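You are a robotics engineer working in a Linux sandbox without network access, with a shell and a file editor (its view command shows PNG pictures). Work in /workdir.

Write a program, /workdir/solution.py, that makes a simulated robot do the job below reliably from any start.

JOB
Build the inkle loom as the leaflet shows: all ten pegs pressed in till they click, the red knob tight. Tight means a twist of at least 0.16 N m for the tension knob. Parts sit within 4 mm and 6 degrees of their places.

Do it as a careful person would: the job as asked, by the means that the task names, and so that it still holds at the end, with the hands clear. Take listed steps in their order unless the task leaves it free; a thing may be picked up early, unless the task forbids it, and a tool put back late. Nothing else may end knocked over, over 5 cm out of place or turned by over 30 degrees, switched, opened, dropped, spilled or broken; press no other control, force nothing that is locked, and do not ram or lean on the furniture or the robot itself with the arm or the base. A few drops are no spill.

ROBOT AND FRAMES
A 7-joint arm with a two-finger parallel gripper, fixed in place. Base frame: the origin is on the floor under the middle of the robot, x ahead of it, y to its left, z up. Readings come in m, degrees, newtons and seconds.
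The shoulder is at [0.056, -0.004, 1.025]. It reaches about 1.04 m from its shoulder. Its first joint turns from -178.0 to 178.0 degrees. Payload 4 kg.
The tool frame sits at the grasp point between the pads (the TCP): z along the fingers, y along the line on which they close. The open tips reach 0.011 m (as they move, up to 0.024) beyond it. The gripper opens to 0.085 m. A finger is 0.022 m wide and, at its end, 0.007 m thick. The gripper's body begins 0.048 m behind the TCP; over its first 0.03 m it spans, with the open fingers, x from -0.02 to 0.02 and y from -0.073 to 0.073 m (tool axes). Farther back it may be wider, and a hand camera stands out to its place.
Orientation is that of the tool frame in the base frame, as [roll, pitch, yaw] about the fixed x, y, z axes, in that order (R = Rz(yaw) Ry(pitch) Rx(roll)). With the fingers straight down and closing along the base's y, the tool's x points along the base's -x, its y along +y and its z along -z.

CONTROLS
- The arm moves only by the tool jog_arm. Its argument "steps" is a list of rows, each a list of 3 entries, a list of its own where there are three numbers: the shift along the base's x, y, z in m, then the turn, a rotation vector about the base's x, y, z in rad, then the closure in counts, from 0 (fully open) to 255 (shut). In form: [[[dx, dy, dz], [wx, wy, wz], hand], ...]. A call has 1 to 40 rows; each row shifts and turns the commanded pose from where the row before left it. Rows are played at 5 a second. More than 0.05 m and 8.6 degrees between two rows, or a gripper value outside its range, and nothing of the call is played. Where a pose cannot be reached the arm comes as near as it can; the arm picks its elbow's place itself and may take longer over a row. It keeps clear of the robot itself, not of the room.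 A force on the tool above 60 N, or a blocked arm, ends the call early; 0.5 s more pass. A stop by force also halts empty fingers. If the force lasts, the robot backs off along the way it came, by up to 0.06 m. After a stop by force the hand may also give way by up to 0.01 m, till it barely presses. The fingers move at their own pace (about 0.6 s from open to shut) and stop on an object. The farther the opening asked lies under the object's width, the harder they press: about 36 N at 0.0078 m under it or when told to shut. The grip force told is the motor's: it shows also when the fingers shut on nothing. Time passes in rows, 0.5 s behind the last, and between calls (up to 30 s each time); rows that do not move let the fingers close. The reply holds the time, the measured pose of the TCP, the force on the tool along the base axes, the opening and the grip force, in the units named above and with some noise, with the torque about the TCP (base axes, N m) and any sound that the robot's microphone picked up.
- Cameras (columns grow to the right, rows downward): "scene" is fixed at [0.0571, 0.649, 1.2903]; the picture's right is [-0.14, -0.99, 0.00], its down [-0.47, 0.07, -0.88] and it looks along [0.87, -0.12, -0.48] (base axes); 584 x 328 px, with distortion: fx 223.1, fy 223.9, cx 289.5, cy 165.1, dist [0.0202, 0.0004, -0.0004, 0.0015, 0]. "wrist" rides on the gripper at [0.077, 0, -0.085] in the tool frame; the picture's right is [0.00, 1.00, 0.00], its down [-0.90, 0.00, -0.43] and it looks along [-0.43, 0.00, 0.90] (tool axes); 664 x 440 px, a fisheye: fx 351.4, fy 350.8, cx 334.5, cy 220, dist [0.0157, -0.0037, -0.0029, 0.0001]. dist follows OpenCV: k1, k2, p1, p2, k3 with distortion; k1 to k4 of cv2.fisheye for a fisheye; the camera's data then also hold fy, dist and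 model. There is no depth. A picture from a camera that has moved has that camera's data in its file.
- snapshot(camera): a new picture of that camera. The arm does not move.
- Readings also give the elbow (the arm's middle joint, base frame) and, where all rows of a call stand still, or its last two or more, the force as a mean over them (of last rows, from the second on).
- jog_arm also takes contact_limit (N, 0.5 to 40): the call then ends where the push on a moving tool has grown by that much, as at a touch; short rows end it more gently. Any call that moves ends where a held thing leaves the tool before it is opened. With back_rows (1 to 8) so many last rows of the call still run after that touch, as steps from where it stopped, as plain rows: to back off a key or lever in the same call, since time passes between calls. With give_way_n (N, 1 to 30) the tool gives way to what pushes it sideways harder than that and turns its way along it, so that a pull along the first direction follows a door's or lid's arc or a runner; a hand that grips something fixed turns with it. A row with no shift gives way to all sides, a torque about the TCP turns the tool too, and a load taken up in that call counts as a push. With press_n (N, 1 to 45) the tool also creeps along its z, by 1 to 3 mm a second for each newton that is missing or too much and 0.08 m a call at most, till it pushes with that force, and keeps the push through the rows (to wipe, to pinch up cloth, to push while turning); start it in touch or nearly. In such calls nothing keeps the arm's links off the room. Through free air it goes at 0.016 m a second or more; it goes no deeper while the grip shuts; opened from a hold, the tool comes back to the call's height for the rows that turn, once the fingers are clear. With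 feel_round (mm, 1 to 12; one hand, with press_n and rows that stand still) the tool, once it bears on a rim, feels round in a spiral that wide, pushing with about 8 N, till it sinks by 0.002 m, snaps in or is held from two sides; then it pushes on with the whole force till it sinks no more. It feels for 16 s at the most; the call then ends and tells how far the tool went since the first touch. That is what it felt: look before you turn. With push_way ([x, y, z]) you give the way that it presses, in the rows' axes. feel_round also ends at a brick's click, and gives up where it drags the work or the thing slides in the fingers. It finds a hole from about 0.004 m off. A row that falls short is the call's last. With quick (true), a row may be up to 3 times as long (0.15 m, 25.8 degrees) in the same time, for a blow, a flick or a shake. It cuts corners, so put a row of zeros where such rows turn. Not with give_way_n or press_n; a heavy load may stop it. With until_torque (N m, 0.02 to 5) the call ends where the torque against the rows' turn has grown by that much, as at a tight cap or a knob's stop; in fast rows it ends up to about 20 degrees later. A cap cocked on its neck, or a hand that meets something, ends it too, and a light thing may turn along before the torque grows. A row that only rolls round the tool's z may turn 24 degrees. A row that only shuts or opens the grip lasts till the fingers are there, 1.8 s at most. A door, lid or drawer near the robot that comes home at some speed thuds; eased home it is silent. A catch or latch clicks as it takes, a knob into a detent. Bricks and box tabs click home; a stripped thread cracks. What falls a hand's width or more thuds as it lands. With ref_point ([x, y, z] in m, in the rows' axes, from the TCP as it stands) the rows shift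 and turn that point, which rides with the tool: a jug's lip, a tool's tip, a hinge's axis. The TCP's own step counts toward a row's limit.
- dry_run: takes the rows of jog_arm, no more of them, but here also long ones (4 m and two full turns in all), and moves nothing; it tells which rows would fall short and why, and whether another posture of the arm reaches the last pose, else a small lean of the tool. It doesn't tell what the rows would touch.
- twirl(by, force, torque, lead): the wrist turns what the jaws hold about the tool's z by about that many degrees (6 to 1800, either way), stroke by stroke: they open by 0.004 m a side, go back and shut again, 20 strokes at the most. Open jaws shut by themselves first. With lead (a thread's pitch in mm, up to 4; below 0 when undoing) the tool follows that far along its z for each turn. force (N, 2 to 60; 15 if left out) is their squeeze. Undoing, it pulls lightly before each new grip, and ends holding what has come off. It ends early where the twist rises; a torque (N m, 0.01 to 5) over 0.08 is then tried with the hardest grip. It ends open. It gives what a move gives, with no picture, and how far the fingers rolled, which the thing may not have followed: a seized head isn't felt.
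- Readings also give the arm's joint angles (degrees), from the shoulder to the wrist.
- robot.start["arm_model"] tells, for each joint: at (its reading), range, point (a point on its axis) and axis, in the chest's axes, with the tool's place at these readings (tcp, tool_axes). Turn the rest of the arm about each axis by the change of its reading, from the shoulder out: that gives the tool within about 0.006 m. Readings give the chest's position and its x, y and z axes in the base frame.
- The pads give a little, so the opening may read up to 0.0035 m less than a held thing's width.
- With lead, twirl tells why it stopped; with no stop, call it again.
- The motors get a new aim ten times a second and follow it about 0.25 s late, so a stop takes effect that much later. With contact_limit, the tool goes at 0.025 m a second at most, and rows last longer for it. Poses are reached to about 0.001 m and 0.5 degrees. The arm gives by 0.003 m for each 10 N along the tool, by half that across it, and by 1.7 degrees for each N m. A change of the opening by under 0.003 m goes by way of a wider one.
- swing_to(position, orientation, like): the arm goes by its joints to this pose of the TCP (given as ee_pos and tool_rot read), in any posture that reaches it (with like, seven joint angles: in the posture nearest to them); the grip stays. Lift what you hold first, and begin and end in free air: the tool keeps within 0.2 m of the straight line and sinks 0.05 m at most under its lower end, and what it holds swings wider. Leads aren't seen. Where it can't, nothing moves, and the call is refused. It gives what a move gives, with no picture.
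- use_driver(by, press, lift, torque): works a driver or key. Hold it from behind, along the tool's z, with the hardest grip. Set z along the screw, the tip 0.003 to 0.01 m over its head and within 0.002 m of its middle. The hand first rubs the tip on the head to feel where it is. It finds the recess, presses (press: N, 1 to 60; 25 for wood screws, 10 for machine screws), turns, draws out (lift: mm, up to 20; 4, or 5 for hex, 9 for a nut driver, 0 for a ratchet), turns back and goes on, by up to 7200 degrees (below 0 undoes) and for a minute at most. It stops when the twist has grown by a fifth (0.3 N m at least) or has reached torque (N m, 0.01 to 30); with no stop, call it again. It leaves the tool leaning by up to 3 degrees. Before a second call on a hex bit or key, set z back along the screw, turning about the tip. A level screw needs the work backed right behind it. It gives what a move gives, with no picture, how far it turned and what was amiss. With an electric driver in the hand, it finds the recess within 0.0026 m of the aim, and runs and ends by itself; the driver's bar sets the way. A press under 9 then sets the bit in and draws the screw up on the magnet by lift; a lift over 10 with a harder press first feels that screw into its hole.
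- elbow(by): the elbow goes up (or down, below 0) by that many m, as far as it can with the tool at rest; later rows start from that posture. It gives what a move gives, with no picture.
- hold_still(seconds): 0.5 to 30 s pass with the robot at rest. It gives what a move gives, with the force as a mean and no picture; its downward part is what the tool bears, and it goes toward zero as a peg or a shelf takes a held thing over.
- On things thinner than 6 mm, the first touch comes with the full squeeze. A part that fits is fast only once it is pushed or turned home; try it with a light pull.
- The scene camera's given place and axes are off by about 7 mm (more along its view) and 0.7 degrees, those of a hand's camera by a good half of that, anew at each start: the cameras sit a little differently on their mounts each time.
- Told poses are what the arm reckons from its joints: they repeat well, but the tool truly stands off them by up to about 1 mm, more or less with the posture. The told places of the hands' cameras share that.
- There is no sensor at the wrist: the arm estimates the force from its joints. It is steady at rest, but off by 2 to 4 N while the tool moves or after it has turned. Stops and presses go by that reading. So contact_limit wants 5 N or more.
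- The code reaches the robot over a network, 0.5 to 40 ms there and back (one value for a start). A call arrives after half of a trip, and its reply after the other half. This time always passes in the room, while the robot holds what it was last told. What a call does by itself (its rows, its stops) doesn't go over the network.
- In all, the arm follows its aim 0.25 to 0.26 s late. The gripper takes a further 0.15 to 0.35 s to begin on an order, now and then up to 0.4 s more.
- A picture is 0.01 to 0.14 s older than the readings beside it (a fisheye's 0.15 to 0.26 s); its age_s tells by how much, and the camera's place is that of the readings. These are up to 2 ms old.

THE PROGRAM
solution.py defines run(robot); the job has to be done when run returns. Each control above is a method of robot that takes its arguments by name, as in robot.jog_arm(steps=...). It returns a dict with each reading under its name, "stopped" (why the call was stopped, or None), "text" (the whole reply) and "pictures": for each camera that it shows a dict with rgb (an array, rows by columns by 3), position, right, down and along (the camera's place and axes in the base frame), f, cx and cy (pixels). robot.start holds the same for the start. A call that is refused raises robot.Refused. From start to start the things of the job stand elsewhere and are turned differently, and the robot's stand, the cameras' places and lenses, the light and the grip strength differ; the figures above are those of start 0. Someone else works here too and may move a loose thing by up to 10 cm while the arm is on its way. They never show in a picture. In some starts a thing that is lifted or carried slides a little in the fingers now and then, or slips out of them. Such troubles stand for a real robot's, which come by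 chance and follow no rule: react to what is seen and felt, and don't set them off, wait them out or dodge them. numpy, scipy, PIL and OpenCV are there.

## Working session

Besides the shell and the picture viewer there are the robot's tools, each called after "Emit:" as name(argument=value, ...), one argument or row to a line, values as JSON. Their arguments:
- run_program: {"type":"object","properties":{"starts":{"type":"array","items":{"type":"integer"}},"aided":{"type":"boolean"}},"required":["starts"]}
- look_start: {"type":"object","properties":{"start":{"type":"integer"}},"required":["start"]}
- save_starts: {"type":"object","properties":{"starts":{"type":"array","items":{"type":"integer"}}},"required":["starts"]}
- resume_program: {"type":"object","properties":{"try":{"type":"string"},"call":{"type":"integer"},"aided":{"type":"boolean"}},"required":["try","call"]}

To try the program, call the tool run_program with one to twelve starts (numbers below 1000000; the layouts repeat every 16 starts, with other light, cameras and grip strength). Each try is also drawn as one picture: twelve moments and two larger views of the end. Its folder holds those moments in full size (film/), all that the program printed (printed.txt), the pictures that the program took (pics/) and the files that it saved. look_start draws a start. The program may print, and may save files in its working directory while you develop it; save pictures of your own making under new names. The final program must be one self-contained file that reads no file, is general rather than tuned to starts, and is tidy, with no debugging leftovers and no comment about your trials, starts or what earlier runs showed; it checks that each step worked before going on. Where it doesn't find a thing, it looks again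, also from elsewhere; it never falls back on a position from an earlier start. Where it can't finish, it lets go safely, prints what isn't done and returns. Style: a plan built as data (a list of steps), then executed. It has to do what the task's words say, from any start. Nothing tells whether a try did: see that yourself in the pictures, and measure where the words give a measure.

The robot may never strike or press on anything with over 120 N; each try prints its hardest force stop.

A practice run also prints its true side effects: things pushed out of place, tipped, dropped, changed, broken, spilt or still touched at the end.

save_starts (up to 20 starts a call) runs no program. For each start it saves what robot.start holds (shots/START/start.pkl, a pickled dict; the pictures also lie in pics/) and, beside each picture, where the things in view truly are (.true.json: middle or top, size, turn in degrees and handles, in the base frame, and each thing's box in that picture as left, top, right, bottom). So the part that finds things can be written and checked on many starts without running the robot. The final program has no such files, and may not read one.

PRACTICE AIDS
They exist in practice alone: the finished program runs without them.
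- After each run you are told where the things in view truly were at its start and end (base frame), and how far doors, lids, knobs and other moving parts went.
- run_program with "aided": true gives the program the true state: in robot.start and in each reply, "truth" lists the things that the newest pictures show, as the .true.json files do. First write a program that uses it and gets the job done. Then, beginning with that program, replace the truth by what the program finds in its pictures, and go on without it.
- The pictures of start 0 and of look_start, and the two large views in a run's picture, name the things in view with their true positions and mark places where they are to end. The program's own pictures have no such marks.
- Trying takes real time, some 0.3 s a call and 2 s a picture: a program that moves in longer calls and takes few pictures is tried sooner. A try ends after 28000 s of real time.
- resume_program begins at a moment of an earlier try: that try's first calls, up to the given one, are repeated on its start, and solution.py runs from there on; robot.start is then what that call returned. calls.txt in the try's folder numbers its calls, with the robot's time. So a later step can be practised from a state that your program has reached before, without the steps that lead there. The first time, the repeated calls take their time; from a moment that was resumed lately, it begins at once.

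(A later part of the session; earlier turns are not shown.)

```bash
cd /workdir; d=$(ls -d runs/061_*); grep -v "try_route\|^    pic\|rel left\|twist_in" $d/log.txt | cut -c1-230 | head -90
```

```text
    c874 t1423.3  init<<module> n1  [102.3 753.6 883.3] F [ 2.  -1.2 -0.8] w85.3 q [  77   62   71   78  -67   50 -152]   
STEP 19 press peg 3 into the medium post call 874 t 1423.3 cpu 0
  recognise#25 peg [1, 2, 3, 4, 5] 1 of 1 cpu 1.4
       [-128.9  -58.5  -26.8]  err [ 0.2  0.3 -1. ] yaw -133.7/47 tilt 0.0/90
  fit#28 refit peg [6, 7] sup 0.75 n243 moved [ 0.4  1.1 -0.4] [ 1.1  0.  -1.5] err [ 0.6  1.3 -1.4] yaw -135.3/47 tilt 1.1/90
  recognise#49 peg [6, 7] 1 of 1 cpu 0.9
       [-128.4  -56.6  -27.9]  err [ 0.8  2.2 -2.1] yaw -134.7/47 tilt 0.0/90
  fit#50 refit peg [6, 7] sup 0.74 n242 moved [-0.1 -0.8  0.6] [ 1.2  0.  -0.6] err [ 0.6  1.4 -1.4] yaw -135.4/47 tilt 1.2/90
    c897 t1480.2  feel<drag n15 {'contact_limit': 9} [277.  568.7 775.9] F [ 0.1 -0.7  0.3] w0.0 q [  36   56   41  119 -124   61  140]   
    c898 t1484.4  feel<drag n18 {'contact_limit': 15} [213.1 538.7 775.9] F [ 1.   1.1 -0.5] w0.0 q [  42   55   41  131 -132   64  147]   
    c899 t1485.3  drag<fetch n2  [217.  540.7 836.4] F [ 0.4  0.1 -0.6] w0.0 q [  44   44   44  130 -122   57  140]   
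  fit#53 refit peg [8, 9] sup 0.47 n276 moved [10.2 -2.6 -5. ] [-1.9 -0.   1. ] err [-33.6 -21.8  -6.4] yaw -134.3/47 tilt 1.9/90
  recognise#74 peg [8, 9] 1 of 1 cpu 0.8
       [-128.6  -57.2  -26.9]  err [ 0.5  1.6 -1. ] yaw -133.9/47 tilt 0.0/90
  fit#75 refit peg [8, 9] sup 0.75 n248 moved [-0.1 -0.3  0.3] [0.  0.  0.1] err [ 0.5  1.3 -0.7] yaw -133.9/47 tilt 0.0/90
    c907 t1525.8  feel<drag n16 {'contact_limit': 9} [276.9 570.4 777. ] F [-0.9  0.4  0. ] w0.0 q [  46   65   58  120 -125   74  130]   
    c908 t1529.9  feel<drag n18 {'contact_limit': 15} [213.8 539.5 777.6] F [ 1.3  0.4 -1.7] w0.0 q [  52   64   57  131 -130   76  135]   
    c909 t1530.8  drag<fetch n2  [218.1 541.7 837.9] F [ 1.3 -0.5 -0.7] w0.0 q [  55   54   63  130 -120   71  130]   
  fit#78 refit peg [10, 11] sup 0.51 n276 moved [10.2 -1.1 -6.1] [-2.3 -0.  -0. ] err [-33.3 -21.4  -6.9] yaw -133.9/47 tilt 2.3/90
  recognise#99 peg [10, 11] 1 of 1 cpu 0.9
       [-128.9  -57.7  -26.4]  err [ 0.2  1.1 -0.6] yaw -133.9/47 tilt 0.0/90
  fit#100 refit peg [10, 11] sup 0.86 n260 moved [-0. -0.  0.] [0.1 0.  0. ] err [ 0.2  1.1 -0.6] yaw -133.9/47 tilt 0.1/90
    c917 t1572.0  feel<drag n16 {'contact_limit': 9} [276.8 570.  776.9] F [ 0.1 -0.8 -0.4] w0.0 q [  49   72   67  120 -126   83  123]   
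    c918 t1576.1  feel<drag n18 {'contact_limit': 15} [213.8 538.9 777.7] F [0.1 0.2 0.9] w0.0 q [  57   71   67  131 -130   85  128]   
    c919 t1577.1  drag<fetch n2  [218.6 541.  837.8] F [-0.3  1.1  0. ] w0.0 q [  59   62   74  130 -119   81  123]   
  fit#103 refit peg [12, 13] sup 0.46 n276 moved [ 7.8 -1.3 -5.2] [-0.8 -0.  -0.7] err [-36.1 -21.7  -5.8] yaw -134.6/47 tilt 0.8/90
  recognise#124 peg [12, 13] 1 of 1 cpu 0.7
       [-129.1  -57.8  -26. ]  err [-0.   1.1 -0.2] yaw -133.7/47 tilt 0.0/90
  fit#125 refit peg [12, 13] sup 0.78 n258 moved [-0.  0. -0.] [-0.1 -0.  -0. ] err [-0.   1.1 -0.2] yaw -133.8/47 tilt 0.1/90
    c927 t1615.9  feel<drag n16 {'contact_limit': 9} [276.6 569.9 777.4] F [-1.1 -0.4  0. ] w0.0 q [  50   72   68  120 -126   84  123]   
    c928 t1620.1  feel<drag n18 {'contact_limit': 15} [213.5 539.1 777.8] F [ 1.1  0.1 -0.3] w0.0 q [  57   72   68  131 -130   86  127]   
    c929 t1621.2  drag<fetch n2  [218.4 541.2 838.2] F [ 0.3 -0.3 -1.7] w0.0 q [  59   63   75  130 -120   83  122]   
  fit#128 refit peg [14, 15] sup 0.51 n276 moved [10.8 -0.7 -6.8] [-2.1 -0.  -0.2] err [-33.1 -21.3  -7. ] yaw -133.9/47 tilt 2.1/90
  recognise#149 peg [14, 15] 1 of 1 cpu 0.8
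       [-128.7  -57.7  -26.4]  err [ 0.4  1.2 -0.6] yaw -133.9/47 tilt 0.0/90
  fit#150 refit peg [14, 15] sup 0.82 n259 moved [-0. -0.  0.] [0.1 0.  0. ] err [ 0.4  1.1 -0.6] yaw -133.9/47 tilt 0.1/90
    c937 t1659.6  feel<drag n16 {'contact_limit': 9} [276.5 570.  776.9] F [-1.1  0.4  0.8] w0.0 q [  50   73   69  120 -127   84  122]   
    c938 t1663.9  feel<drag n18 {'contact_limit': 15} [214.2 539.3 777.3] F [-0.4 -0.6  1. ] w0.0 q [  58   72   68  131 -130   86  127]   
    c939 t1665.0  drag<fetch n2  [218.8 541.8 838.2] F [-0.8  1.5  0.6] w0.0 q [  60   64   76  130 -120   83  122]   
  fit#153 refit peg [16, 17] sup 0.47 n276 moved [10.3 -1.1 -5.9] [-1.8 -0.  -0. ] err [-33.3 -21.6  -6.5] yaw -133.9/47 tilt 1.8/90
  recognise#174 peg [16, 17] 1 of 1 cpu 0.7
       [-129.   -57.5  -26.6]  err [ 0.1  1.3 -0.8] yaw -133.7/47 tilt 0.0/90
  fit#175 refit peg [16, 17] sup 0.81 n258 moved [ 0.  0. -0.] [-0.1 -0.   0. ] err [ 0.1  1.3 -0.8] yaw -133.7/47 tilt 0.1/90
    c947 t1704.1  feel<drag n16 {'contact_limit': 9} [276.8 566.6 773.7] F [-0.8 -0.8 -0.1] w0.0 q [  43   77   59  125 -141   96  136]   
    c948 t1708.2  feel<drag n18 {'contact_limit': 15} [213.9 535.6 773.8] F [-0.4  0.8 -1.1] w0.0 q [  49   77   56  136 -146  102  141]   
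    c949 t1709.1  drag<fetch n2  [218.  537.8 834.1] F [2.1 1.1 0.2] w0.0 q [  51   68   64  137 -136   98  138]   
TROUBLE c949 p17 the peg cannot be taken the right way round
press peg 3 into the medium post: the peg cannot be taken the right way round
  fit#177 refit base [18] sup 1.00 n145 moved [-0.1  1.2  0.3] [ 0.  -0.   0.3] at [346.4 646.1 784.2] yaw -45.69
    c954 t1725.3 swing_to swing<change_posture n0 {'like': [19.43103967253165, 25.864987178886434, -38.83397763899361, 73.78489941263503, 28.063007313903437, 92.94697880858666, 147.71073995451044]} [ 130.6  491.2 1080.3] F [-1.9 -
  fit#180 refit peg [19, 20] sup 0.47 n276 moved [ 7.4 -2.  -7.3] [ 1.9  0.  -1.6] err [-36.4 -22.4  -8.1] yaw -135.2/47 tilt 1.9/90
  recognise#209 peg [19, 20] 1 of 1 cpu 0.8
       [-129.6  -59.5  -26.8]  err [-0.3 -0.1 -0.7] yaw -133.3/47 tilt 0.0/90
  fit#210 refit peg [19, 20] sup 0.83 n274 moved [ 0.  0. -0.] [-0.9 -0.  -0. ] err [-0.3 -0.1 -0.7] yaw -133.3/47 tilt 0.9/90
    c962 t1756.5  feel<drag n15 {'contact_limit': 9} [276.5 569.5 776.8] F [ 0.2  0.6 -0.9] w0.0 q [-26  65 -52 117 -25 -23  81]   
    c963 t1760.6  feel<drag n18 {'contact_limit': 15} [213.5 537.5 776.9] F [-2.2 -0.4 -0.8] w0.0 q [-24  66 -55 128 -23 -38  77]   
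    c964 t1761.5  drag<fetch n2  [218.  538.7 837.2] F [-1.3 -0.7 -1.1] w0.0 q [-26  55 -58 128 -31 -28  77]   
  fit#213 refit peg [21, 22] sup 0.43 n276 moved [ 6.4 -0.2 -5.8] [ 3.5  0.  -2.6] err [-37.7 -22.3  -6.5] yaw -135.9/47 tilt 3.5/90
  recognise#242 peg [21, 22] 1 of 1 cpu 0.9
       [-128.8  -58.8  -26.3]  err [ 0.5  0.6 -0.2] yaw -133.1/47 tilt 0.0/90
  fit#243 refit peg [21, 22] sup 0.79 n271 moved [ 0.  0. -0.] [-0.7  0.  -0.1] err [ 0.5  0.6 -0.2] yaw -133.2/47 tilt 0.7/90
    c973 t1804.7  feel<drag n15 {'contact_limit': 9} [277.  570.3 777.4] F [-0.3  0.7 -1.2] w0.0 q [  44   63   54  120 -124   71  132]   
    c974 t1808.9  feel<drag n18 {'contact_limit': 15} [214.3 538.5 777.4] F [0.4 0.1 1.3] w0.0 q [  50   61   54  131 -130   73  138]   
    c975 t1809.8  drag<fetch n2  [218.8 540.7 837.4] F [ 1.3 -1.1  0.8] w0.0 q [  52   51   58  130 -120   67  133]   
  fit#246 refit peg [23, 24] sup 0.49 n276 moved [ 7.9  0.4 -7.6] [ 1.8  0.  -1.9] err [-35.3 -21.1  -7.8] yaw -135.0/47 tilt 1.8/90
  recognise#267 peg [23, 24] 1 of 1 cpu 0.5
       [-128.7  -57.8  -27.1]  err [ 0.6  1.5 -1. ] yaw -133.9/47 tilt 0.0/90
  fit#268 refit peg [23, 24] sup 0.78 n264 moved [-0. -0.  0.] [0.2 0.  0. ] err [ 0.6  1.5 -1. ] yaw -133.9/47 tilt 0.2/90
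    c983 t1845.2  feel<drag n16 {'contact_limit': 9} [277.8 570.5 776.6] F [ 0.2 -0.2 -0.4] w0.0 q [  48   70   64  120 -126   80  125]   
    c984 t1849.3  feel<drag n18 {'contact_limit': 15} [213.6 539.6 776.9] F [ 1.1 -0.2 -1. ] w0.0 q [  56   68   64  131 -130   82  130]   
    c985 t1850.2  drag<fetch n2  [218.3 541.4 837.1] F [-0.9 -1.1  0.4] w0.0 q [  58   59   70  130 -120   78  126]   
  fit#271 refit peg [25, 26] sup 0.48 n276 moved [10.2 -1.2 -6.2] [-1.7 -0.  -0.2] err [-33.2 -21.3  -7.2] yaw -134.1/47 tilt 1.7/90
  recognise#300 peg [25, 26] 1 of 1 cpu 0.7
       [-129.   -58.1  -27. ]  err [ 0.3  1.2 -0.9] yaw -134.0/47 tilt 0.0/90
  fit#301 refit peg [25, 26] sup 0.79 n270 moved [ 0. -0. -0.] [ 0.1  0.  -0.1] err [ 0.3  1.2 -0.9] yaw -134.0/47 tilt 0.1/90
    c993 t1887.2  feel<drag n16 {'contact_limit': 9} [277.  569.4 776.7] F [-0.2 -0.4  1.2] w0.0 q [  50   72   67  120 -126   83  123]   
    c994 t1891.4  feel<drag n18 {'contact_limit': 15} [213.5 539.6 776.3] F [-1.3  0.8 -0.5] w0.0 q [  57   71   67  131 -130   85  128]   
    c995 t1892.5  drag<fetch n2  [217.9 541.9 836.6] F [-0.7  0.  -0.7] w0.0 q [  60   63   74  130 -120   82  123]   
  fit#304 refit peg [27, 28] sup 0.49 n276 moved [10.5 -0.9 -6.3] [-1.8 -0.   0. ] err [-33.2 -21.2  -7.2] yaw -134.0/47 tilt 1.8/90
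  recognise#325 peg [27, 28] 1 of 1 cpu 0.7
       [-128.9  -58.1  -26.8]  err [ 0.4  1.2 -0.7] yaw -134.3/47 tilt 0.0/90
  fit#326 refit peg [27, 28] sup 0.81 n273 moved [0. 0. 0.] [0.5 0.  0. ] err [ 0.4  1.2 -0.7] yaw -134.3/47 tilt 0.5/90
    c1003 t1931.5  feel<drag n15 {'contact_limit': 9} [277.1 569.2 777. ] F [ 1.1 -0.1 -0.2] w0.0 q [  50   73   68  120 -127   84  123]   
    c1004 t1935.7  feel<drag n18 {'contact_limit': 15} [213.2 539.2 776.6] F [0.4 0.2 0.2] w0.0 q [  57   72   67  131 -130   86  128]   
    c1005 t1936.6  drag<fetch n2  [218.1 541.4 837. ] F [-2.1  0.2  0.3] w0.0 q [  59   64   75  131 -120   83  123]   
  fit#329 refit peg [29, 30] sup 0.49 n276 moved [10.4 -1.4 -6. ] [-1.9 -0.   0.3] err [-33.4 -21.4  -6.7] yaw -133.9/47 tilt 1.9/90
  recognise#358 peg [29, 30] 1 of 1 cpu 1.0
       [-129.   -58.1  -26.8]  err [ 0.3  1.2 -0.6] yaw -133.9/47 tilt 0.0/90
  fit#359 refit peg [29, 30] sup 0.82 n269 moved [-0.  0.  0.] [ 0.1  0.  -0. ] err [ 0.3  1.2 -0.6] yaw -133.9/47 tilt 0.1/90
    c1013 t1978.8  feel<drag n16 {'contact_limit': 9} [277.  570.  777.3] F [-1.6 -0.7  0.7] w0.0 q [  50   73   68  120 -127   84  123]   
```

```bash
cd /workdir; ls; wc -l src/*; cat src/p6_plan.py
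```

```text
dev
pics
runs
shots
solution.py
src
start0
tmp
   15 src/p0_head.py
  154 src/p1_geom.py
  185 src/p2_parts.py
  273 src/p3_vision.py
  240 src/p4_arm.py
  260 src/p5_scout.py
  263 src/p6_plan.py
  418 src/p7_job.py
 1808 total


# ---------------------------------------------------------------- choosing how to carry a part

HOVER = 0.07


@dataclass(eq=False)
class Hold:
    """A way to grip a part: the tool's pose in the part's frame, the width gripped and the opening to come with."""
    tool: np.ndarray
    width: float
    opening: float
    cost: float


@dataclass(eq=False)
class Goal:
    """Where a part is to go, the shift from there to where it comes from, and poses it passes while being worked."""
    pose: np.ndarray
    lead: np.ndarray
    work: list = field(default_factory=list)
    cost: float = 0


def cost_of(choice):
    return choice.cost


def make_hold(point, heading, tilt, floor, width, play, cost):
    """A hold about a point of a level part; the fingers lean by tilt towards the heading and reach down to floor."""
    ahead = np.array([cos(heading), sin(heading), 0])
    z = ahead * sin(tilt) - Z * cos(tilt)
    depth = (-floor - 0.011 * abs(sin(tilt))) / cos(tilt) - fingertip(width)
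    return Hold(frame(np.r_[point, 0] + z * depth, z, ahead), width, min(FULLY_OPEN, width + play), cost)


def holds_of(kind):
    """The holds with which a part can be moved; the cheaper, the surer."""
    if kind == "block":
        return [make_hold((0 if lengthwise else -0.004, 0), 90 * lengthwise + way, tilt, -0.0065,
                          0.066 if lengthwise else 0.034, 0.022, abs(tilt) + 10 * lengthwise + 5 * (tilt < 0))
                for lengthwise in (0, 1) for way in (0, 180) for tilt in (0, 12, -12, 24, -24)]
    if kind == "washer":
        level = [make_hold((0, 0), heading, tilt, -0.003 - 0.011 * sin(tilt), 0.027, 0.019, 2 * tilt)
                 for heading in range(0, 360, 10) for tilt in (0, 8, 16)]
        return level + [make_hold(arc(0, 0, out, heading)[0], heading + 90 - 90 * way, tilt * way, -0.0055, 0.027,
                                  0.012, 40 + tilt + 5000 * out) for heading in range(0, 360, 15)
                        for tilt in (20, 32, 44) for way in (1, -1) for out in (0.007, 0.011)]
    if kind == "knob":
        steep = [make_hold(arc(0, 0, 0.011, heading)[0], heading, tilt, -0.0065, 0.031, 0.020, 150 + tilt)
                 for heading in range(0, 360, 15) for tilt in (55, 65)]
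        return steep + [make_hold((0, 0), heading, tilt, floor, 0.031, 0.020, 2 * abs(tilt) + cost + 50 * (tilt < 0))
                        for heading in range(0, 360, 15) for tilt in (0, 10, 20, 35, -35)
                        for floor, cost in ((-0.0065, 0), (-0.003, 60))]
    if kind == "peg":
        ways = [(-0.039, 270, tilt, cost) for tilt, cost in ((-15, 0), (-7, 20), (-25, 30))]
        ways += [(y, heading, tilt, 200 + abs(tilt) + 1000 * abs(y + 0.039))
                 for y in (-0.039, -0.062, -0.010) for heading in (90, 270) for tilt in (0, 15, -15, 30, -30, 45)]
        return [make_hold((0, y), heading, tilt, floor, 0.014, 0.012, extra + cost)
                for y, heading, tilt, extra in ways for floor, cost in ((-0.0095, 0), (-0.0055, 60))]
    length = POST_LENGTH[kind]
    return [make_hold((0, y), heading, tilt, floor, 0.040, 0.020, abs(tilt) / 2 + 300 * abs(y - length / 2) + cost)
            for y in np.linspace(0.025, length - 0.025, 5) for heading in (90, 270)
            for tilt in (0, 15, -15, 30, 45) for floor, cost in ((-0.006, 0), (-0.0025, 20))]


def fitting_holds(kind):
    """The holds with which a part can be put in its place."""
    if kind in POST_LENGTH:
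        y = min(POST_LENGTH[kind] - 0.022, 0.11)
        from_above = [Hold(frame(Y * (POST_LENGTH[kind] - 0.033 + fingertip(0.040)), -Y, Z * way), 0.040, 0.060, 100)
                      for way in (1, -1)]
        return from_above + [make_hold((0, y), 270, tilt, floor, 0.040, 0.020, abs(tilt - 45) + cost)
                             for tilt in (45, 37, 52) for floor, cost in ((-0.006, 0), (-0.0025, 20))]
    return [hold for hold in holds_of(kind) if hold.cost < 200 and (kind != "knob" or tilt_of(hold.tool) > 155)]


def overturned(holds):
    """The same holds on a post that lies on its face."""
    return [replace(hold, tool=pose(turn=Y * 180) @ hold.tool) for hold in holds]


class Planner:
    def __init__(self, pilot):
        self.pilot, self.arm, self.room, self.kinematics = pilot, pilot.arm, pilot.room, pilot.kinematics
        self.missed = []

    def untried(self, grasp):
        """Whether a grasp differs from all with which the fingers have missed a part."""
        return all(norm((grasp - T)[:3, 3]) > 0.006 or norm(turn_between(grasp, T)) > 12 for T in self.missed)

    def fits_in(self, name, T, hold):
        """Whether the hand can come to a hold on a part at T, and leave it."""
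        tool = T @ hold.tool
        way = [backed(tool, distance) for distance in (0, 0.015, 0.035, HOVER)]
        return (min(map(self.kinematics.ease, (tool, way[-1], shifted(tool, Z * 0.06)))) > 7
                and self.room.gap(way, hand_points(hold.opening), name) > 0.0005
                and self.room.gap(way[:1], hand_points(hold.width), name) > 0.0005)

    def load(self, name, tool):
        return carry(inv(tool), shape_of(name).points())

    def work_path(self, goal, tool):
        return through(*(T @ tool for T in [shifted(goal.pose, goal.lead), goal.pose] + goal.work))

    def choose(self, name, T, holds, goals, welcome=lambda goal: True):
        """The best hold and goal for a part at T, with the tool's path from above the part on; or None.

        The wrist goes the long way round only if it must.
        """
        holds = [hold for hold in holds if self.untried(T @ hold.tool) and self.fits_in(name, T, hold)]

        def cost(pair):
            hold, goal = pair
            turns = norm(turn_between(self.arm.pose, T @ hold.tool)) + norm(turn_between(T, goal.pose))
            return hold.cost + goal.cost + turns / 15

        def within_reach(hold, goal):
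            tools = [place @ hold.tool for place in [shifted(goal.pose, goal.lead)] + goal.work]
            return min(map(self.kinematics.ease, tools)) > 7 and self.fits_in(name, goal.pose, hold) and welcome(goal)

        tried = []
        for hold, goal in sorted(itertools.product(holds, goals), key=cost):
            if len(tried) < 30 and sum(hold is other for other, _ in tried) < 3 and within_reach(hold, goal):
                tried.append((hold, goal))
                if path := self.carry_path(name, T, hold, goal, 0):
                    return hold, goal, path
        for (hold, goal), laps in itertools.product(tried[:10], (1, -1)):
            if path := self.carry_path(name, T, hold, goal, laps):
                return hold, goal, path
        return None

    def carry_path(self, name, T, hold, goal, laps):
        """A path from above a part at T to its goal that some posture of the arm can follow; or None."""
        grasp, work = T @ hold.tool, self.work_path(goal, hold.tool)
        hover, lifted = backed(grasp, HOVER), shifted(grasp, Z * 0.06)
        points = np.vstack([hand_points(hold.width), self.load(name, hold.tool)])
        for route in self.pilot.routes(lifted, shifted(goal.pose, goal.lead) @ hold.tool, points, laps, name):
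            path = through(hover, grasp, lifted) + route + work
            if self.kinematics.follow(self.kinematics.postures(hover), path).min(0).max() > 6:
                return path
        return None

    def free_places(self, name, hold):
        """Goals where a part can be laid down and then be taken with a hold: on the mat, the washer on its plinth."""
        room, tool, middle = self.room, hold.tool, middle_of(name)
        if name == "washer" and "plinth" in room.fixtures:
            places = [room.fixtures["plinth"][1] @ pose(turn=Z * spin) for spin in range(0, 360, 10)]
            return [Goal(T, Z * 0.05) for T in places if self.fits_in(name, T, hold)]
        points = shape_of(name).points() * (1, 1, 0)
        borne = middle + (points - middle) * (0.6 if name in POST_LENGTH else 1.5)

        def cost(T):
            facing = angle_between(T[:3, :3] @ tool[:3, 2], self.arm.outward(T[:3, 3]))
            distance = norm(carry(T, middle) - room.base[:3, 3])
            return max(0, 30 - self.kinematics.ease(T @ tool)) + facing / 3 + 30 * distance

        def free(goal):
            return room.gap([goal.pose], points, name, "mat", "table") > 0.012 and self.fits_in(name, goal.pose, hold)

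        goals, level = [], max(REST_HEIGHT[kind_of(name)], 0.0008 - carry(tool, hand_points(hold.width))[:, 2].min())
        for yaw in range(0, 360, 30):
            places = [room.mat @ pose((x, y, level), Z * yaw) @ pose(-middle)
                      for x in np.arange(-0.16, 0.4, 0.04) for y in np.arange(-0.13, 0.1, 0.04)]
            on_mat = [Goal(T, Z * 0.05, cost=cost(T)) for T in places if room.on_mat(carry(T, borne)).all()]
            goals += itertools.islice(filter(free, sorted(on_mat, key=cost_of)), 4)
        return goals

    def slides(self, name, shift):
        """Whether a loose part can be pushed along by a shift without running into anything."""
        T, points, but = self.room.loose[name], shape_of(name).points(), (name, "mat", "table")
        needed = np.minimum(0.002, self.room.gaps([T], points, *but) - 0.002)
        return all(self.room.gaps(between(T, shifted(T, shift), 0.01), points, *but) > needed)

    def shoves(self, name):
        """Where a part might be pushed, and by what shift; the shifts after which it can be gripped come first."""
        room, T, points = self.room, self.room.loose[name], shape_of(name).points()
        middle, holds = carry(T, middle_of(name)), holds_of(kind_of(name))
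        if name in POST_LENGTH and norm(middle - self.kinematics.shoulder) > 0.75:
            nearest = min(carry(T, points), key=lambda point: norm(point - self.kinematics.shoulder))
            yield nearest + (middle - nearest) / 5, -0.12 * self.arm.outward(nearest)
        level = room.mat[2, 3] + REST_HEIGHT[kind_of(name)]
        flat = frame(np.r_[middle[:2], level], Z, T[:3, 0]) @ pose(-middle_of(name))
        shifts = [length * room.mat[:3, :3] @ (cos(heading), sin(heading), 0)
                  for length in (0.06, 0.10, 0.15, 0.22) for heading in range(0, 360, 30)]
        shifts = [shift for shift in shifts if all(room.on_mat([middle + shift, middle + shift + 0.04 * unit(shift)]))
                  and self.slides(name, shift)]
        shoves = [(middle, shift) for shift in shifts] + list(self.end_shoves(name))
        yield from ((at, shift) for at, shift in shoves
                    if any(self.fits_in(name, shifted(flat, shift), hold) for hold in holds))
        yield from shoves

    def end_shoves(self, name):
        """Slanting pushes on the ends of a peg or post, which lever it away from whatever it lies along."""
        T = self.room.loose[name]
        if kind_of(name) == "peg" or name in POST_LENGTH:
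            middle, half = carry(T, middle_of(name)), np.ptp(shape_of(name).points()[:, 1]) / 2
            for length, slant, end in itertools.product((0.07, 0.10), (25, -25), (1, -1)):
                shift = length * carry(pose(turn=Z * slant), unit(T[:3, 1] * (end, end, 0)))
                at = middle - T[:3, 1] * end * half + 0.007 * np.sign(slant) * np.cross(Z, unit(shift))
                if self.room.on_mat(middle + shift, 0.02) and self.slides(name, shift):
                    yield at, shift

    def shove_path(self, name, at, shift):
        """Poses for the shut fingers: clear of a part, behind a point of it, shifted, and clear again; or None."""
        points, way, hand = carry(self.room.loose[name], shape_of(name).points()), unit(shift), hand_points(0)
        points = points[np.abs((points - at) @ np.cross(Z, way)) < 0.02]
        behind = points[(points @ way).argmin()]
        tip = at + way * ((behind - at) @ way - 0.015)
        tip[2] = points[norm((points - behind)[:, :2], axis=-1) < 0.018, 2].min() + 0.002
        out = self.arm.outward(tip)
        leans = sorted((self.room.mat[:3, :3] @ (cos(a), sin(a), 0) for a in range(0, 360, 30)), key=lambda a: -a @ out)
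        for aside, tilt, lean in itertools.product((0, 0.005, -0.005), (10, 20, 30, 45, 58), leans[:7]):
            place = tip + np.cross(Z, way) * aside + Z * 0.011 * sin(tilt)
            hook = backed(frame(place, lean * sin(tilt) - Z * cos(tilt), lean), fingertip(0))
            if self.kinematics.ease(hook) < 8 or self.room.gap([hook, shifted(hook, shift)], hand, name) < 0.001:
                continue
            for lead in (Z * 0.06, hook[:3, 2] * -HOVER):
                poses = [shifted(hook, by) for by in (lead, 0 * Z, shift, shift + lead - way * 0.005)]
                if (min(map(self.kinematics.ease, poses)) > 8
                        and self.room.gap(through(*poses, step=0.015), hand, name) > 0.001):
                    return poses
        return None

    def sweep_path(self):
        """Poses for the shut fingers that push the washer towards a free edge of the mat, till it tips; or None.

        Only their narrow side is square enough at the tip not to ride up on it.
        """
        room, T, hand = self.room, self.room.loose["washer"], hand_points(0)
        here, sweeps = carry(inv(room.mat), T[:3, 3]), []
        for edge, slant in itertools.product((-Y, X, -X), (0, 20, -20, 40, -40)):
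            way = room.mat[:3, :3] @ carry(pose(turn=Z * slant), edge)
            length = (np.abs(edge) @ MAT_SIZE / 2 - edge @ here + 0.009) / cos(slant)
            if length > 0 and self.slides("washer", way * (length + 0.015)):
                sweeps.append((length + abs(slant) / 1000, way, length if length < 0.06 else min(length - 0.03, 0.06)))
        floor = max(room.mat[2, 3], carry(T, SHAPES["washer"].edges[:, :3])[:, 2].min())
        for (_, way, length), hand_way in itertools.product(sorted(sweeps, key=lambda sweep: sweep[0]), (1, -1)):
            x = way * hand_way * np.sign(way @ self.arm.outward(T[:3, 3]) + 1e-9)
            hook = backed(frame(np.r_[T[:2, 3], floor + 0.003] - way * 0.029, -Z, x), fingertip(0))
            poses = [shifted(hook, by) for by in (Z * 0.06, 0 * Z, way * (length + 0.004), way * length + Z * 0.06)]
            if min(map(self.kinematics.ease, poses)) > 8 and room.gap(through(*poses, step=0.015), hand, "washer") > 0:
                return poses
        return None

    def turning_hold(self, T):
        """The hold on the knob at T that lets the hand turn farthest about the stud, and how far either way."""
        out = T[:3, :3].T @ self.arm.outward(T[:3, 3])
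        best = None, 0
        for tilt in (0, 10, 20, 30):
            hold = make_hold((0, 0), np.degrees(np.arctan2(out[1], out[0])), tilt, -0.0065, 0.031, 0.020, 0)
            angles, joints = np.arange(0, 161, 8), self.kinematics.postures(T @ hold.tool)[0]
            good = np.full(len(angles), self.fits_in("knob", T, hold))
            for way in (1, -1):
                path = [T @ pose(turn=Z * way * angle) @ hold.tool for angle in angles]
                good &= self.kinematics.follow(joints, path)[:, 0] > 10
                good &= [self.kinematics.ease(P) > 10 and self.room.gap([P], WRIST_POINTS) > 0.01 for P in path]
            sweep = angles[np.logical_and.accumulate(good)].max(initial=0)
            best = max(best, (hold, sweep), key=lambda pair: pair[1])
        if best[1] < 16:
            raise Trouble("the hand has no room to turn the knob")
        return best
```

```bash
cd /workdir; cat src/p7_job.py
```

```text
# ---------------------------------------------------------------- the work

SEATS = {"block": pose((*STUD[:2], 0.011)), "washer": pose((*STUD[:2], 0.023)), "knob": pose((*STUD[:2], 0.032)),
         **{name: pose((x, MORTISE_Y, -MORTISE_DEPTH), X * 90) for name, x in MORTISE_X.items()}}
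THREAD_PITCH = 0.00125
SEATING_TURN = 2270
STAND_OFF = 0.034
POST_LEAN = 2
WIGGLE = 0.0009
TWIST = 15


class Builder:
    def __init__(self, robot):
        self.arm, self.room = Arm(robot), Room()
        self.pilot = Pilot(self.arm, self.room)
        self.scout, self.planner = Scout(self.pilot), Planner(self.pilot)
        self.held = self.hold = None
        self.wound = self.setbacks = 0

    def reach(self, grasp):
        self.arm.go(backed(grasp, 0.022))
        self.arm.feel(grasp)

    def pick(self, name, hold, path):
        arm, room = self.arm, self.room
        arm.opening = hold.opening
        self.pilot.travel(backed(room.loose[name] @ hold.tool, HOVER), path)
        self.scout.confirm(name)
        grasp = room.loose[name] @ hold.tool
        self.reach(grasp)
        if norm((arm.pose - grasp)[:3, 3]) < 0.003:
            arm.grip(0)
        if abs(arm.width - hold.width) > 0.003:
            self.release(hold)
            self.planner.missed.append(grasp)
            self.scout.views = []
            raise Trouble(f"the fingers did not get round the {kind_of(name)}")
        del room.loose[name]
        off = carry(inv(grasp), arm.pose[:3, 3]) * (1, 0, 1)
        self.held, self.hold = name, replace(hold, tool=hold.tool @ pose(off))
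        self.pilot.load = self.planner.load(name, self.hold.tool)
        arm.go(shifted(grasp, Z * 0.06))

    def in_hand(self):
        return shape_of(self.held), self.arm.pose @ inv(self.hold.tool)

    def take_aim(self):
        """Sees how the held part sits in the fingers and where the base is, both in one picture."""
        picture = self.arm.picture()
        self.scout.check_hold(self.held, self.hold, picture)
        self.scout.check_base(picture, self.in_hand())

    def release(self, hold):
        """Opens the fingers and draws them away."""
        self.arm.grip(hold.opening)
        self.held, self.pilot.load = None, NO_LOAD
        self.arm.go(backed(self.arm.aim, HOVER))

    def bring(self, goal):
        """Carries the held part to where it comes to a goal from."""
        tool = self.hold.tool
        self.pilot.travel(shifted(goal.pose, goal.lead) @ tool, self.planner.work_path(goal, tool))

    def lay_down(self, goal):
        name = self.held
        self.bring(goal)
        with suppress(Trouble):
            self.scout.check_hold(name, self.hold, self.arm.picture())
        self.arm.feel(goal.pose @ self.hold.tool)
        self.room.loose[name] = self.in_hand()[1]
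        self.release(self.hold)

    def drag(self, name):
        """Sets the shut fingers down behind a part that lies too far off or hemmed in, and pushes it along."""
        arm = self.arm
        poses = next(filter(None, (self.planner.shove_path(name, *shove) for shove in self.planner.shoves(name))), None)
        if not poses:
            self.scout.survey()
            raise Trouble(f"the {kind_of(name)} lies where it cannot be taken")
        arm.opening = 0
        self.pilot.travel(poses[0], through(*poses))
        _, shift, away = np.diff(poses, axis=0)[:, :3, 3]
        touched = not arm.feel(poses[1])
        arm.feel(shifted(arm.aim, shift + Z * 0.001 * touched), 15)
        self.room.loose[name] = shifted(self.room.loose[name], 0.7 * shift)
        arm.go(shifted(arm.pose, away))

    def sweep_washer(self):
        """A washer that lies flat gives no grip till it has been pushed off the mat's edge and leans there."""
        arm, poses = self.arm, self.planner.sweep_path()
        if not poses:
            raise Trouble("the washer lies where it cannot be taken")
        arm.opening = 0
        self.pilot.travel(poses[0], through(*poses))
        arm.feel(poses[1])
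        arm.play(still=6, press_n=3)
        end = poses[2].copy()
        end[2, 3] = arm.aim[2, 3]
        arm.play(between(arm.aim, end, 0.002), still=2, press_n=3)
        self.room.loose["washer"] = shifted(self.room.loose["washer"], (poses[2] - poses[1])[:3, 3])
        arm.go(shifted(arm.pose, (poses[3] - poses[2])[:3, 3]))

    def fetch(self, name, goals):
        """Takes a part so that it suits one of the goals; lays it down afresh or pulls it nearer first if need be."""
        kind, planner = kind_of(name), self.planner
        holds, fitting = holds_of(kind), fitting_holds(kind)
        usable = functools.cache(lambda place: planner.choose(name, place.pose, fitting, goals))
        for _ in range(6):
            self.scout.locate(name)
            T = self.room.loose[name]
            fit_to_use = kind not in ("block", "knob") or tilt_of(T) < 12
            choice = fit_to_use and planner.choose(name, T, fitting, goals)
            if choice:
                self.pick(name, choice[0], choice[2])
                return choice[1]
            if kind in POST_LENGTH and tilt_of(T) > 135:
                self.stand_backwards(name)
            elif (self.relay(name, holds, planner.free_places(name, min(fitting, key=cost_of)), usable)
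                  or self.relay(name, holds, planner.free_places(name, min(holds, key=cost_of)))):
                continue
            elif name == "washer":
                self.sweep_washer()
            else:
                self.drag(name)
        raise Trouble(f"the {kind} cannot be taken the right way round")

    def relay(self, name, holds, places, *welcome):
        """Moves a part to one of some places; tells whether there was a way."""
        choice = self.planner.choose(name, self.room.loose[name], holds, places, *welcome)
        if choice:
            self.pick(name, choice[0], choice[2])
            self.lay_down(choice[1])
        return bool(choice)

    def stand_backwards(self, name):
        """Stands a post that lies on its face in its mortise, back to front; from there it can be turned round."""
        over, fitting = pose(turn=Y * 180), fitting_holds(name)
        goal = Goal(self.room.base @ SEATS[name] @ over, Z * 0.045)
        choice = self.planner.choose(name, self.room.loose[name], overturned(fitting), [goal])
        if choice:
            self.pick(name, choice[0], choice[2])
            self.lower(goal, MORTISE_DEPTH)
            self.room.loose[name] = self.in_hand()[1]
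            self.release(self.hold)
            return
        places = self.planner.free_places(name, min(fitting, key=cost_of))
        if not self.relay(name, overturned(holds_of(name)), [replace(at, pose=at.pose @ over) for at in places]):
            self.drag(name)

    def lower(self, goal, entry):
        """Lines the held part up by sight and lowers it on to a goal; for the last entry metres it is guided."""
        arm, room = self.arm, self.room
        seat = inv(room.base) @ goal.pose
        for _ in range(3):
            self.bring(replace(goal, pose=room.base @ seat))
            self.take_aim()
            tool = room.base @ seat @ self.hold.tool
            arm.go(shifted(tool, Z * (entry + 0.006)))
            arm.feel(shifted(tool, Z * -0.002))
            if arm.pose[2, 3] > tool[2, 3] + 0.0025:
                arm.play(still=5, press_n=12, feel_round=3, push_way=[0, 0, -1])
            if arm.pose[2, 3] < tool[2, 3] + 0.0025:
                return
            arm.go(shifted(tool, goal.lead))
        raise Trouble(f"the {self.held} will not go down into its place")

    # ---- the steps of the plan

    def find_kit(self):
        self.scout.find_base()
        self.scout.survey()

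    def set_block(self):
        self.lower(self.fetch("block", [Goal(self.room.base @ SEATS["block"], Z * 0.050)]), STUD[2])
        self.release(self.hold)
        self.scout.check_seat("block", SEATS["block"])

    def set_washer(self):
        """The fingertips meet the block before the washer does; it slides the last bit down the stud by itself."""
        above = shifted(self.room.base @ SEATS["washer"], Z * 0.009)
        goal = self.fetch("washer", [Goal(above @ pose(turn=Z * spin), Z * 0.020) for spin in range(0, 360, 30)])
        tips = carry(self.hold.tool, hand_points(self.hold.width))[:, 2].min()
        drop = 0.010 + tips
        self.lower(Goal(shifted(goal.pose, Z * -drop), goal.lead), drop + 0.001)
        self.release(self.hold)
        self.scout.check_seat("washer", SEATS["washer"])

    def set_post(self, name):
        self.lower(self.fetch(name, [Goal(self.room.base @ SEATS[name], Z * 0.045)]), MORTISE_DEPTH)
        self.release(self.hold)
        self.scout.check_seat(name, SEATS[name])

    def start_knob(self):
        """Sets the knob on the stud, circles it there so that the thread takes, and gives it a quarter turn."""
        self.wound = 0
        starts = [self.room.base @ self.knob_seat() @ pose(turn=Z * spin) for spin in range(0, 360, 30)]
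        self.lower(self.fetch("knob", [Goal(T, Z * 0.020, [T @ pose(turn=Z * -88)]) for T in starts]), 0)
        centre = self.arm.aim
        self.arm.run([shifted(centre, (*arc(0, 0, 0.0015, way)[0], 0)) for way in range(0, 361, 45)] + [centre])
        self.wind(88)
        self.arm.grip(self.hold.opening)
        self.wind(-44)
        self.release(self.hold)
        self.scout.check_seat("knob", self.knob_seat())

    def knob_seat(self):
        """Where the knob is on the base, to judge by how far it has been wound on."""
        return shifted(SEATS["knob"], Z * THREAD_PITCH * max(0, SEATING_TURN - self.wound) / 360)

    def wind(self, angle):
        """Turns the hand clockwise about the stud, down its thread if it grips; tells whether nothing stopped it."""
        arm, stud = self.arm, carry(self.room.base, STUD)
        gripping, quick, start = arm.opening == 0, abs(angle) > 60, arm.aim
        lead = THREAD_PITCH / 360 * (gripping and self.wound < SEATING_TURN)
        path = [shifted(turned(start, stud, Z * -a), Z * -a * lead)
                for a in np.linspace(0, angle, int(abs(angle) / (16.1 if quick else 8.1)) + 2)[1:]]
        free = arm.play(path, quick=quick, **({"until_torque": 0.8} if gripping else {}))
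        if gripping:
            self.wound += (20 - turn_between(start, arm.pose)[2]) % 360 - 20
        return free

    def reach_for_knob(self):
        """Brings the open fingers round the knob on the stud; gives the hold and how far it can turn either way."""
        T = self.room.base @ self.knob_seat()
        hold, sweep = self.planner.turning_hold(T)
        turns = [T @ pose(turn=Z * angle) @ hold.tool for angle in np.r_[0:sweep:8, sweep:-sweep - 1:-8]]
        self.arm.opening, hover = hold.opening, backed(turns[0], HOVER)
        self.pilot.travel(hover, between(hover, turns[0]) + turns)
        self.scout.check_seat("knob", self.knob_seat())
        self.reach(self.room.base @ self.knob_seat() @ hold.tool)
        return hold, sweep

    def wind_back(self, hold, angle):
        """Turns the open hand back to an angle and looks; tells how the knob stands against the turns given it."""
        room = self.room
        self.wind(turn_between(room.base @ hold.tool, self.arm.aim)[2] - angle)
        picture = self.arm.picture()
        self.scout.check_base(picture)
        knob = fit(SHAPES["knob"], room.base @ self.knob_seat(), [picture], (0.002, 0.002, 0.0005, 0.1, 0.1, 0.1))
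        self.arm.go(room.base @ self.knob_seat() @ pose(turn=Z * angle) @ hold.tool)
        return knob_spin(picture, knob.pose) + self.wound

    def stroke(self, hold, angle):
        self.arm.grip(0)
        if abs(self.arm.width - hold.width) > 0.003:
            self.release(hold)
            raise Trouble("the fingers did not get round the knob")
        self.wind(angle)
        self.arm.grip(hold.opening)

    def wind_knob_down(self):
        """Stops a turn short of the washer."""
        hold, sweep = self.reach_for_knob()
        while self.wound < SEATING_TURN - 360:
            self.wind_back(hold, sweep)
            self.stroke(hold, min(2 * sweep, SEATING_TURN - 290 - self.wound))
        self.release(hold)

    def line_block_up(self):
        """Till the knob is tight the block can slide and turn; if it has, the fingers shut on its ends to centre it."""
        with suppress(Trouble):
            return self.scout.check_seat("block", SEATS["block"], 0.002)
        T = self.room.base @ SEATS["block"]
        holds = [hold for hold in holds_of("block") if hold.width > 0.05 and self.planner.fits_in("block", T, hold)]
        if holds:
            hold = min(holds, key=lambda hold: hold.cost + norm(turn_between(self.arm.pose, T @ hold.tool)) / 15)
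            self.arm.opening, hover = hold.opening, backed(T @ hold.tool, HOVER)
            self.pilot.travel(hover, between(hover, T @ hold.tool))
            self.scout.check_base(self.arm.picture())
            self.reach(self.room.base @ SEATS["block"] @ hold.tool)
            self.arm.grip(0)
            self.release(hold)
        self.scout.check_seat("block", SEATS["block"])

    def tighten_knob(self):
        """Winds the knob home, and on in short strokes till it no longer follows the hand.

        The fully squeezed pads slip on it, or take the whole base along, only at a twist well over the one asked.
        """
        hold, sweep = self.reach_for_knob()
        stalls, spin, lobe, most = 0, None, 360 / KNOB_LOBES, max(self.wound, SEATING_TURN) + 540
        while self.wound < most:
            half = lobe / 4 if stalls else np.clip((SEATING_TURN - 30 - self.wound) / 2, lobe / 4, sweep)
            base_before, spin_before, spin = self.room.base, spin, self.wind_back(hold, half)
            if spin_before is not None:
                slip = abs((spin - spin_before + lobe / 2) % lobe - lobe / 2)
                dragged = turn_between(base_before, self.room.base)[2] < -4
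                stalls = stalls + 2 if dragged else (stalls + 1) * (slip > lobe / 4)
            if stalls >= 2:
                self.release(hold)
                return self.scout.check_seat("knob", SEATS["knob"])
            self.stroke(hold, lobe / 2 if stalls else 2 * half)
        self.release(hold)
        raise Trouble("the knob does not come tight")

    def press_peg(self, post, number):
        """The post is loose in its mortise and leans back as it is pushed, so the peg is pointed down to match."""
        arm, room, height = self.arm, self.room, peg_holes(post)[number - 1]
        hole = SEATS[post] @ pose((0, height, POST_FACE), X * -90)
        place = room.base @ hole @ pose(turn=X * -POST_LEAN)
        goals = [Goal(T, room.base[:3, 1] * -0.045 + Z * 0.07, [T @ pose(turn=Y * way) for way in (15, -15)], abs(roll))
                 for roll in (0, 10, -10, 20, -20) for T in [place @ pose(turn=Y * roll)]]
        pegs = sorted((name for name in room.loose if kind_of(name) == "peg"),
                      key=lambda name: norm(room.loose[name][:3, 3] - place[:3, 3])) or ["peg 0"]
        goal = self.fetch(pegs[self.setbacks // 2 % len(pegs)], goals)
        seat = inv(room.base) @ goal.pose
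        for rise in (0.0005, 0.0018, -0.0008):
            self.bring(replace(goal, pose=room.base @ seat))
            self.take_aim()
            arm.go(room.base @ shifted(seat, Y * -STAND_OFF) @ self.hold.tool)
            aside = self.scout.find_hole(hole, self.in_hand())
            if self.twist_in(shifted(seat, (aside, 0, rise)), height * sin(POST_LEAN)):
                self.release(self.hold)
                room.fitted[f"peg {number} of the {post}"] = hole
                return
        raise Trouble("the peg will not click in")

    def twist_in(self, seat, give):
        """Works the peg in till it clicks; the post may give way by so much before that.

        A straight push would tip the base over. So the peg is twisted and wiggled while it creeps in, and towards
        the end the hand also bears down on it, which holds the base on the mat.
        """
        arm, base = self.arm, self.room.base

        def tool_at(depth, phase):
            wiggle = np.interp(depth, (-0.009, -0.006), (2 * WIGGLE, WIGGLE))
            peg = shifted(seat, (wiggle * cos(phase), give + depth, wiggle * sin(phase) - 0.6 * max(0, depth + 0.002)))
            return base @ peg @ pose(turn=Y * TWIST * (abs((phase + 270) % 360 - 180) / 90 - 1)) @ self.hold.tool

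        outside = -1.5 * give - TENON - 0.002
        depths = np.r_[np.arange(outside, -0.0135, 0.002), -0.012, -0.0107, -0.0093, -0.0075, -0.005,
                       np.linspace(-0.003, 0.0055, 22), np.linspace(0.003, outside, 10)]
        arm.go(tool_at(outside, 0))
        arm.heard = ""
        for start, end in zip(depths, depths[1:]):
            arm.run(list(map(tool_at, np.linspace(start, end, 9)[1:], range(45, 361, 45))))
            arm.trim()
            if "snap" in arm.heard:
                return True
        arm.go(tool_at(-STAND_OFF - give, 0))
        return False

    def stand_clear(self):
        self.pilot.look(self.room.base[:3, 3], 0.42)

    def recover(self):
        """After trouble: sees where the base is now, and lays down what the hand holds or looks for what it lost."""
        arm, room, name = self.arm, self.room, self.held
        self.setbacks += 1
        lost = name and abs(arm.width - self.hold.width) > 0.006
        if lost:
            self.release(self.hold)
        if self.scout.surveys:
            picture = self.pilot.look(room.base[:3, 3], 0.38)
            self.scout.check_base(picture, *[self.in_hand()] if self.held else [])
        if lost and name in SEATS:
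            with suppress(Trouble):
                self.scout.check_seat(name, SEATS[name])
        if lost:
            self.scout.survey()
        if self.held:
            here, goals = self.in_hand()[1], self.planner.free_places(name, self.hold)
            if not goals:
                raise Trouble(f"there is no room to lay the {kind_of(name)} down")
            self.lay_down(min(goals, key=lambda goal: goal.cost + norm(turn_between(here, goal.pose)) / 5))


@dataclass
class Step:
    """One step of the plan; if it fits a part, it is done once that part sits in its place."""
    words: str
    action: object
    arguments: tuple = ()
    part: str = None


PLAN = [
    Step("find the base and the parts", Builder.find_kit),
    Step("set the tension block over the stud", Builder.set_block, part="block"),
    Step("put the washer on the stud", Builder.set_washer, part="washer"),
    Step("start the knob on the stud", Builder.start_knob, part="knob"),
    Step("wind the knob down", Builder.wind_knob_down),
    Step("line the block up", Builder.line_block_up),
    Step("turn the knob tight", Builder.tighten_knob),
    *(Step(f"stand the {post} in its mortise", Builder.set_post, (post,), post)
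      for post in ("short post", "medium post", "tall post")),
    *(Step(f"press peg {number} into the {post}", Builder.press_peg, (post, number))
      for post in ("short post", "tall post", "medium post") for number in range(1, len(peg_holes(post)) + 1)),
    Step("take the hand clear", Builder.stand_clear),
]
TRIES = 5


def attempt(builder, step, refusal):
    """Does a step, trying again after trouble; tells whether it is done."""
    builder.setbacks = 0
    for again in range(TRIES):
        try:
            if again:
                builder.recover()
            if step.part not in builder.room.fitted:
                step.action(builder, *step.arguments)
            return True
        except (Trouble, refusal) as trouble:
            print(f"{step.words}: {trouble}")
    with suppress(Trouble, refusal):
        builder.recover()
    return False


def run(robot):
    builder = Builder(robot)
    left = list(itertools.dropwhile(lambda step: attempt(builder, step, robot.Refused), PLAN))
    print("Not done: " + "; ".join(step.words for step in left) if left else "The loom is built.")
```

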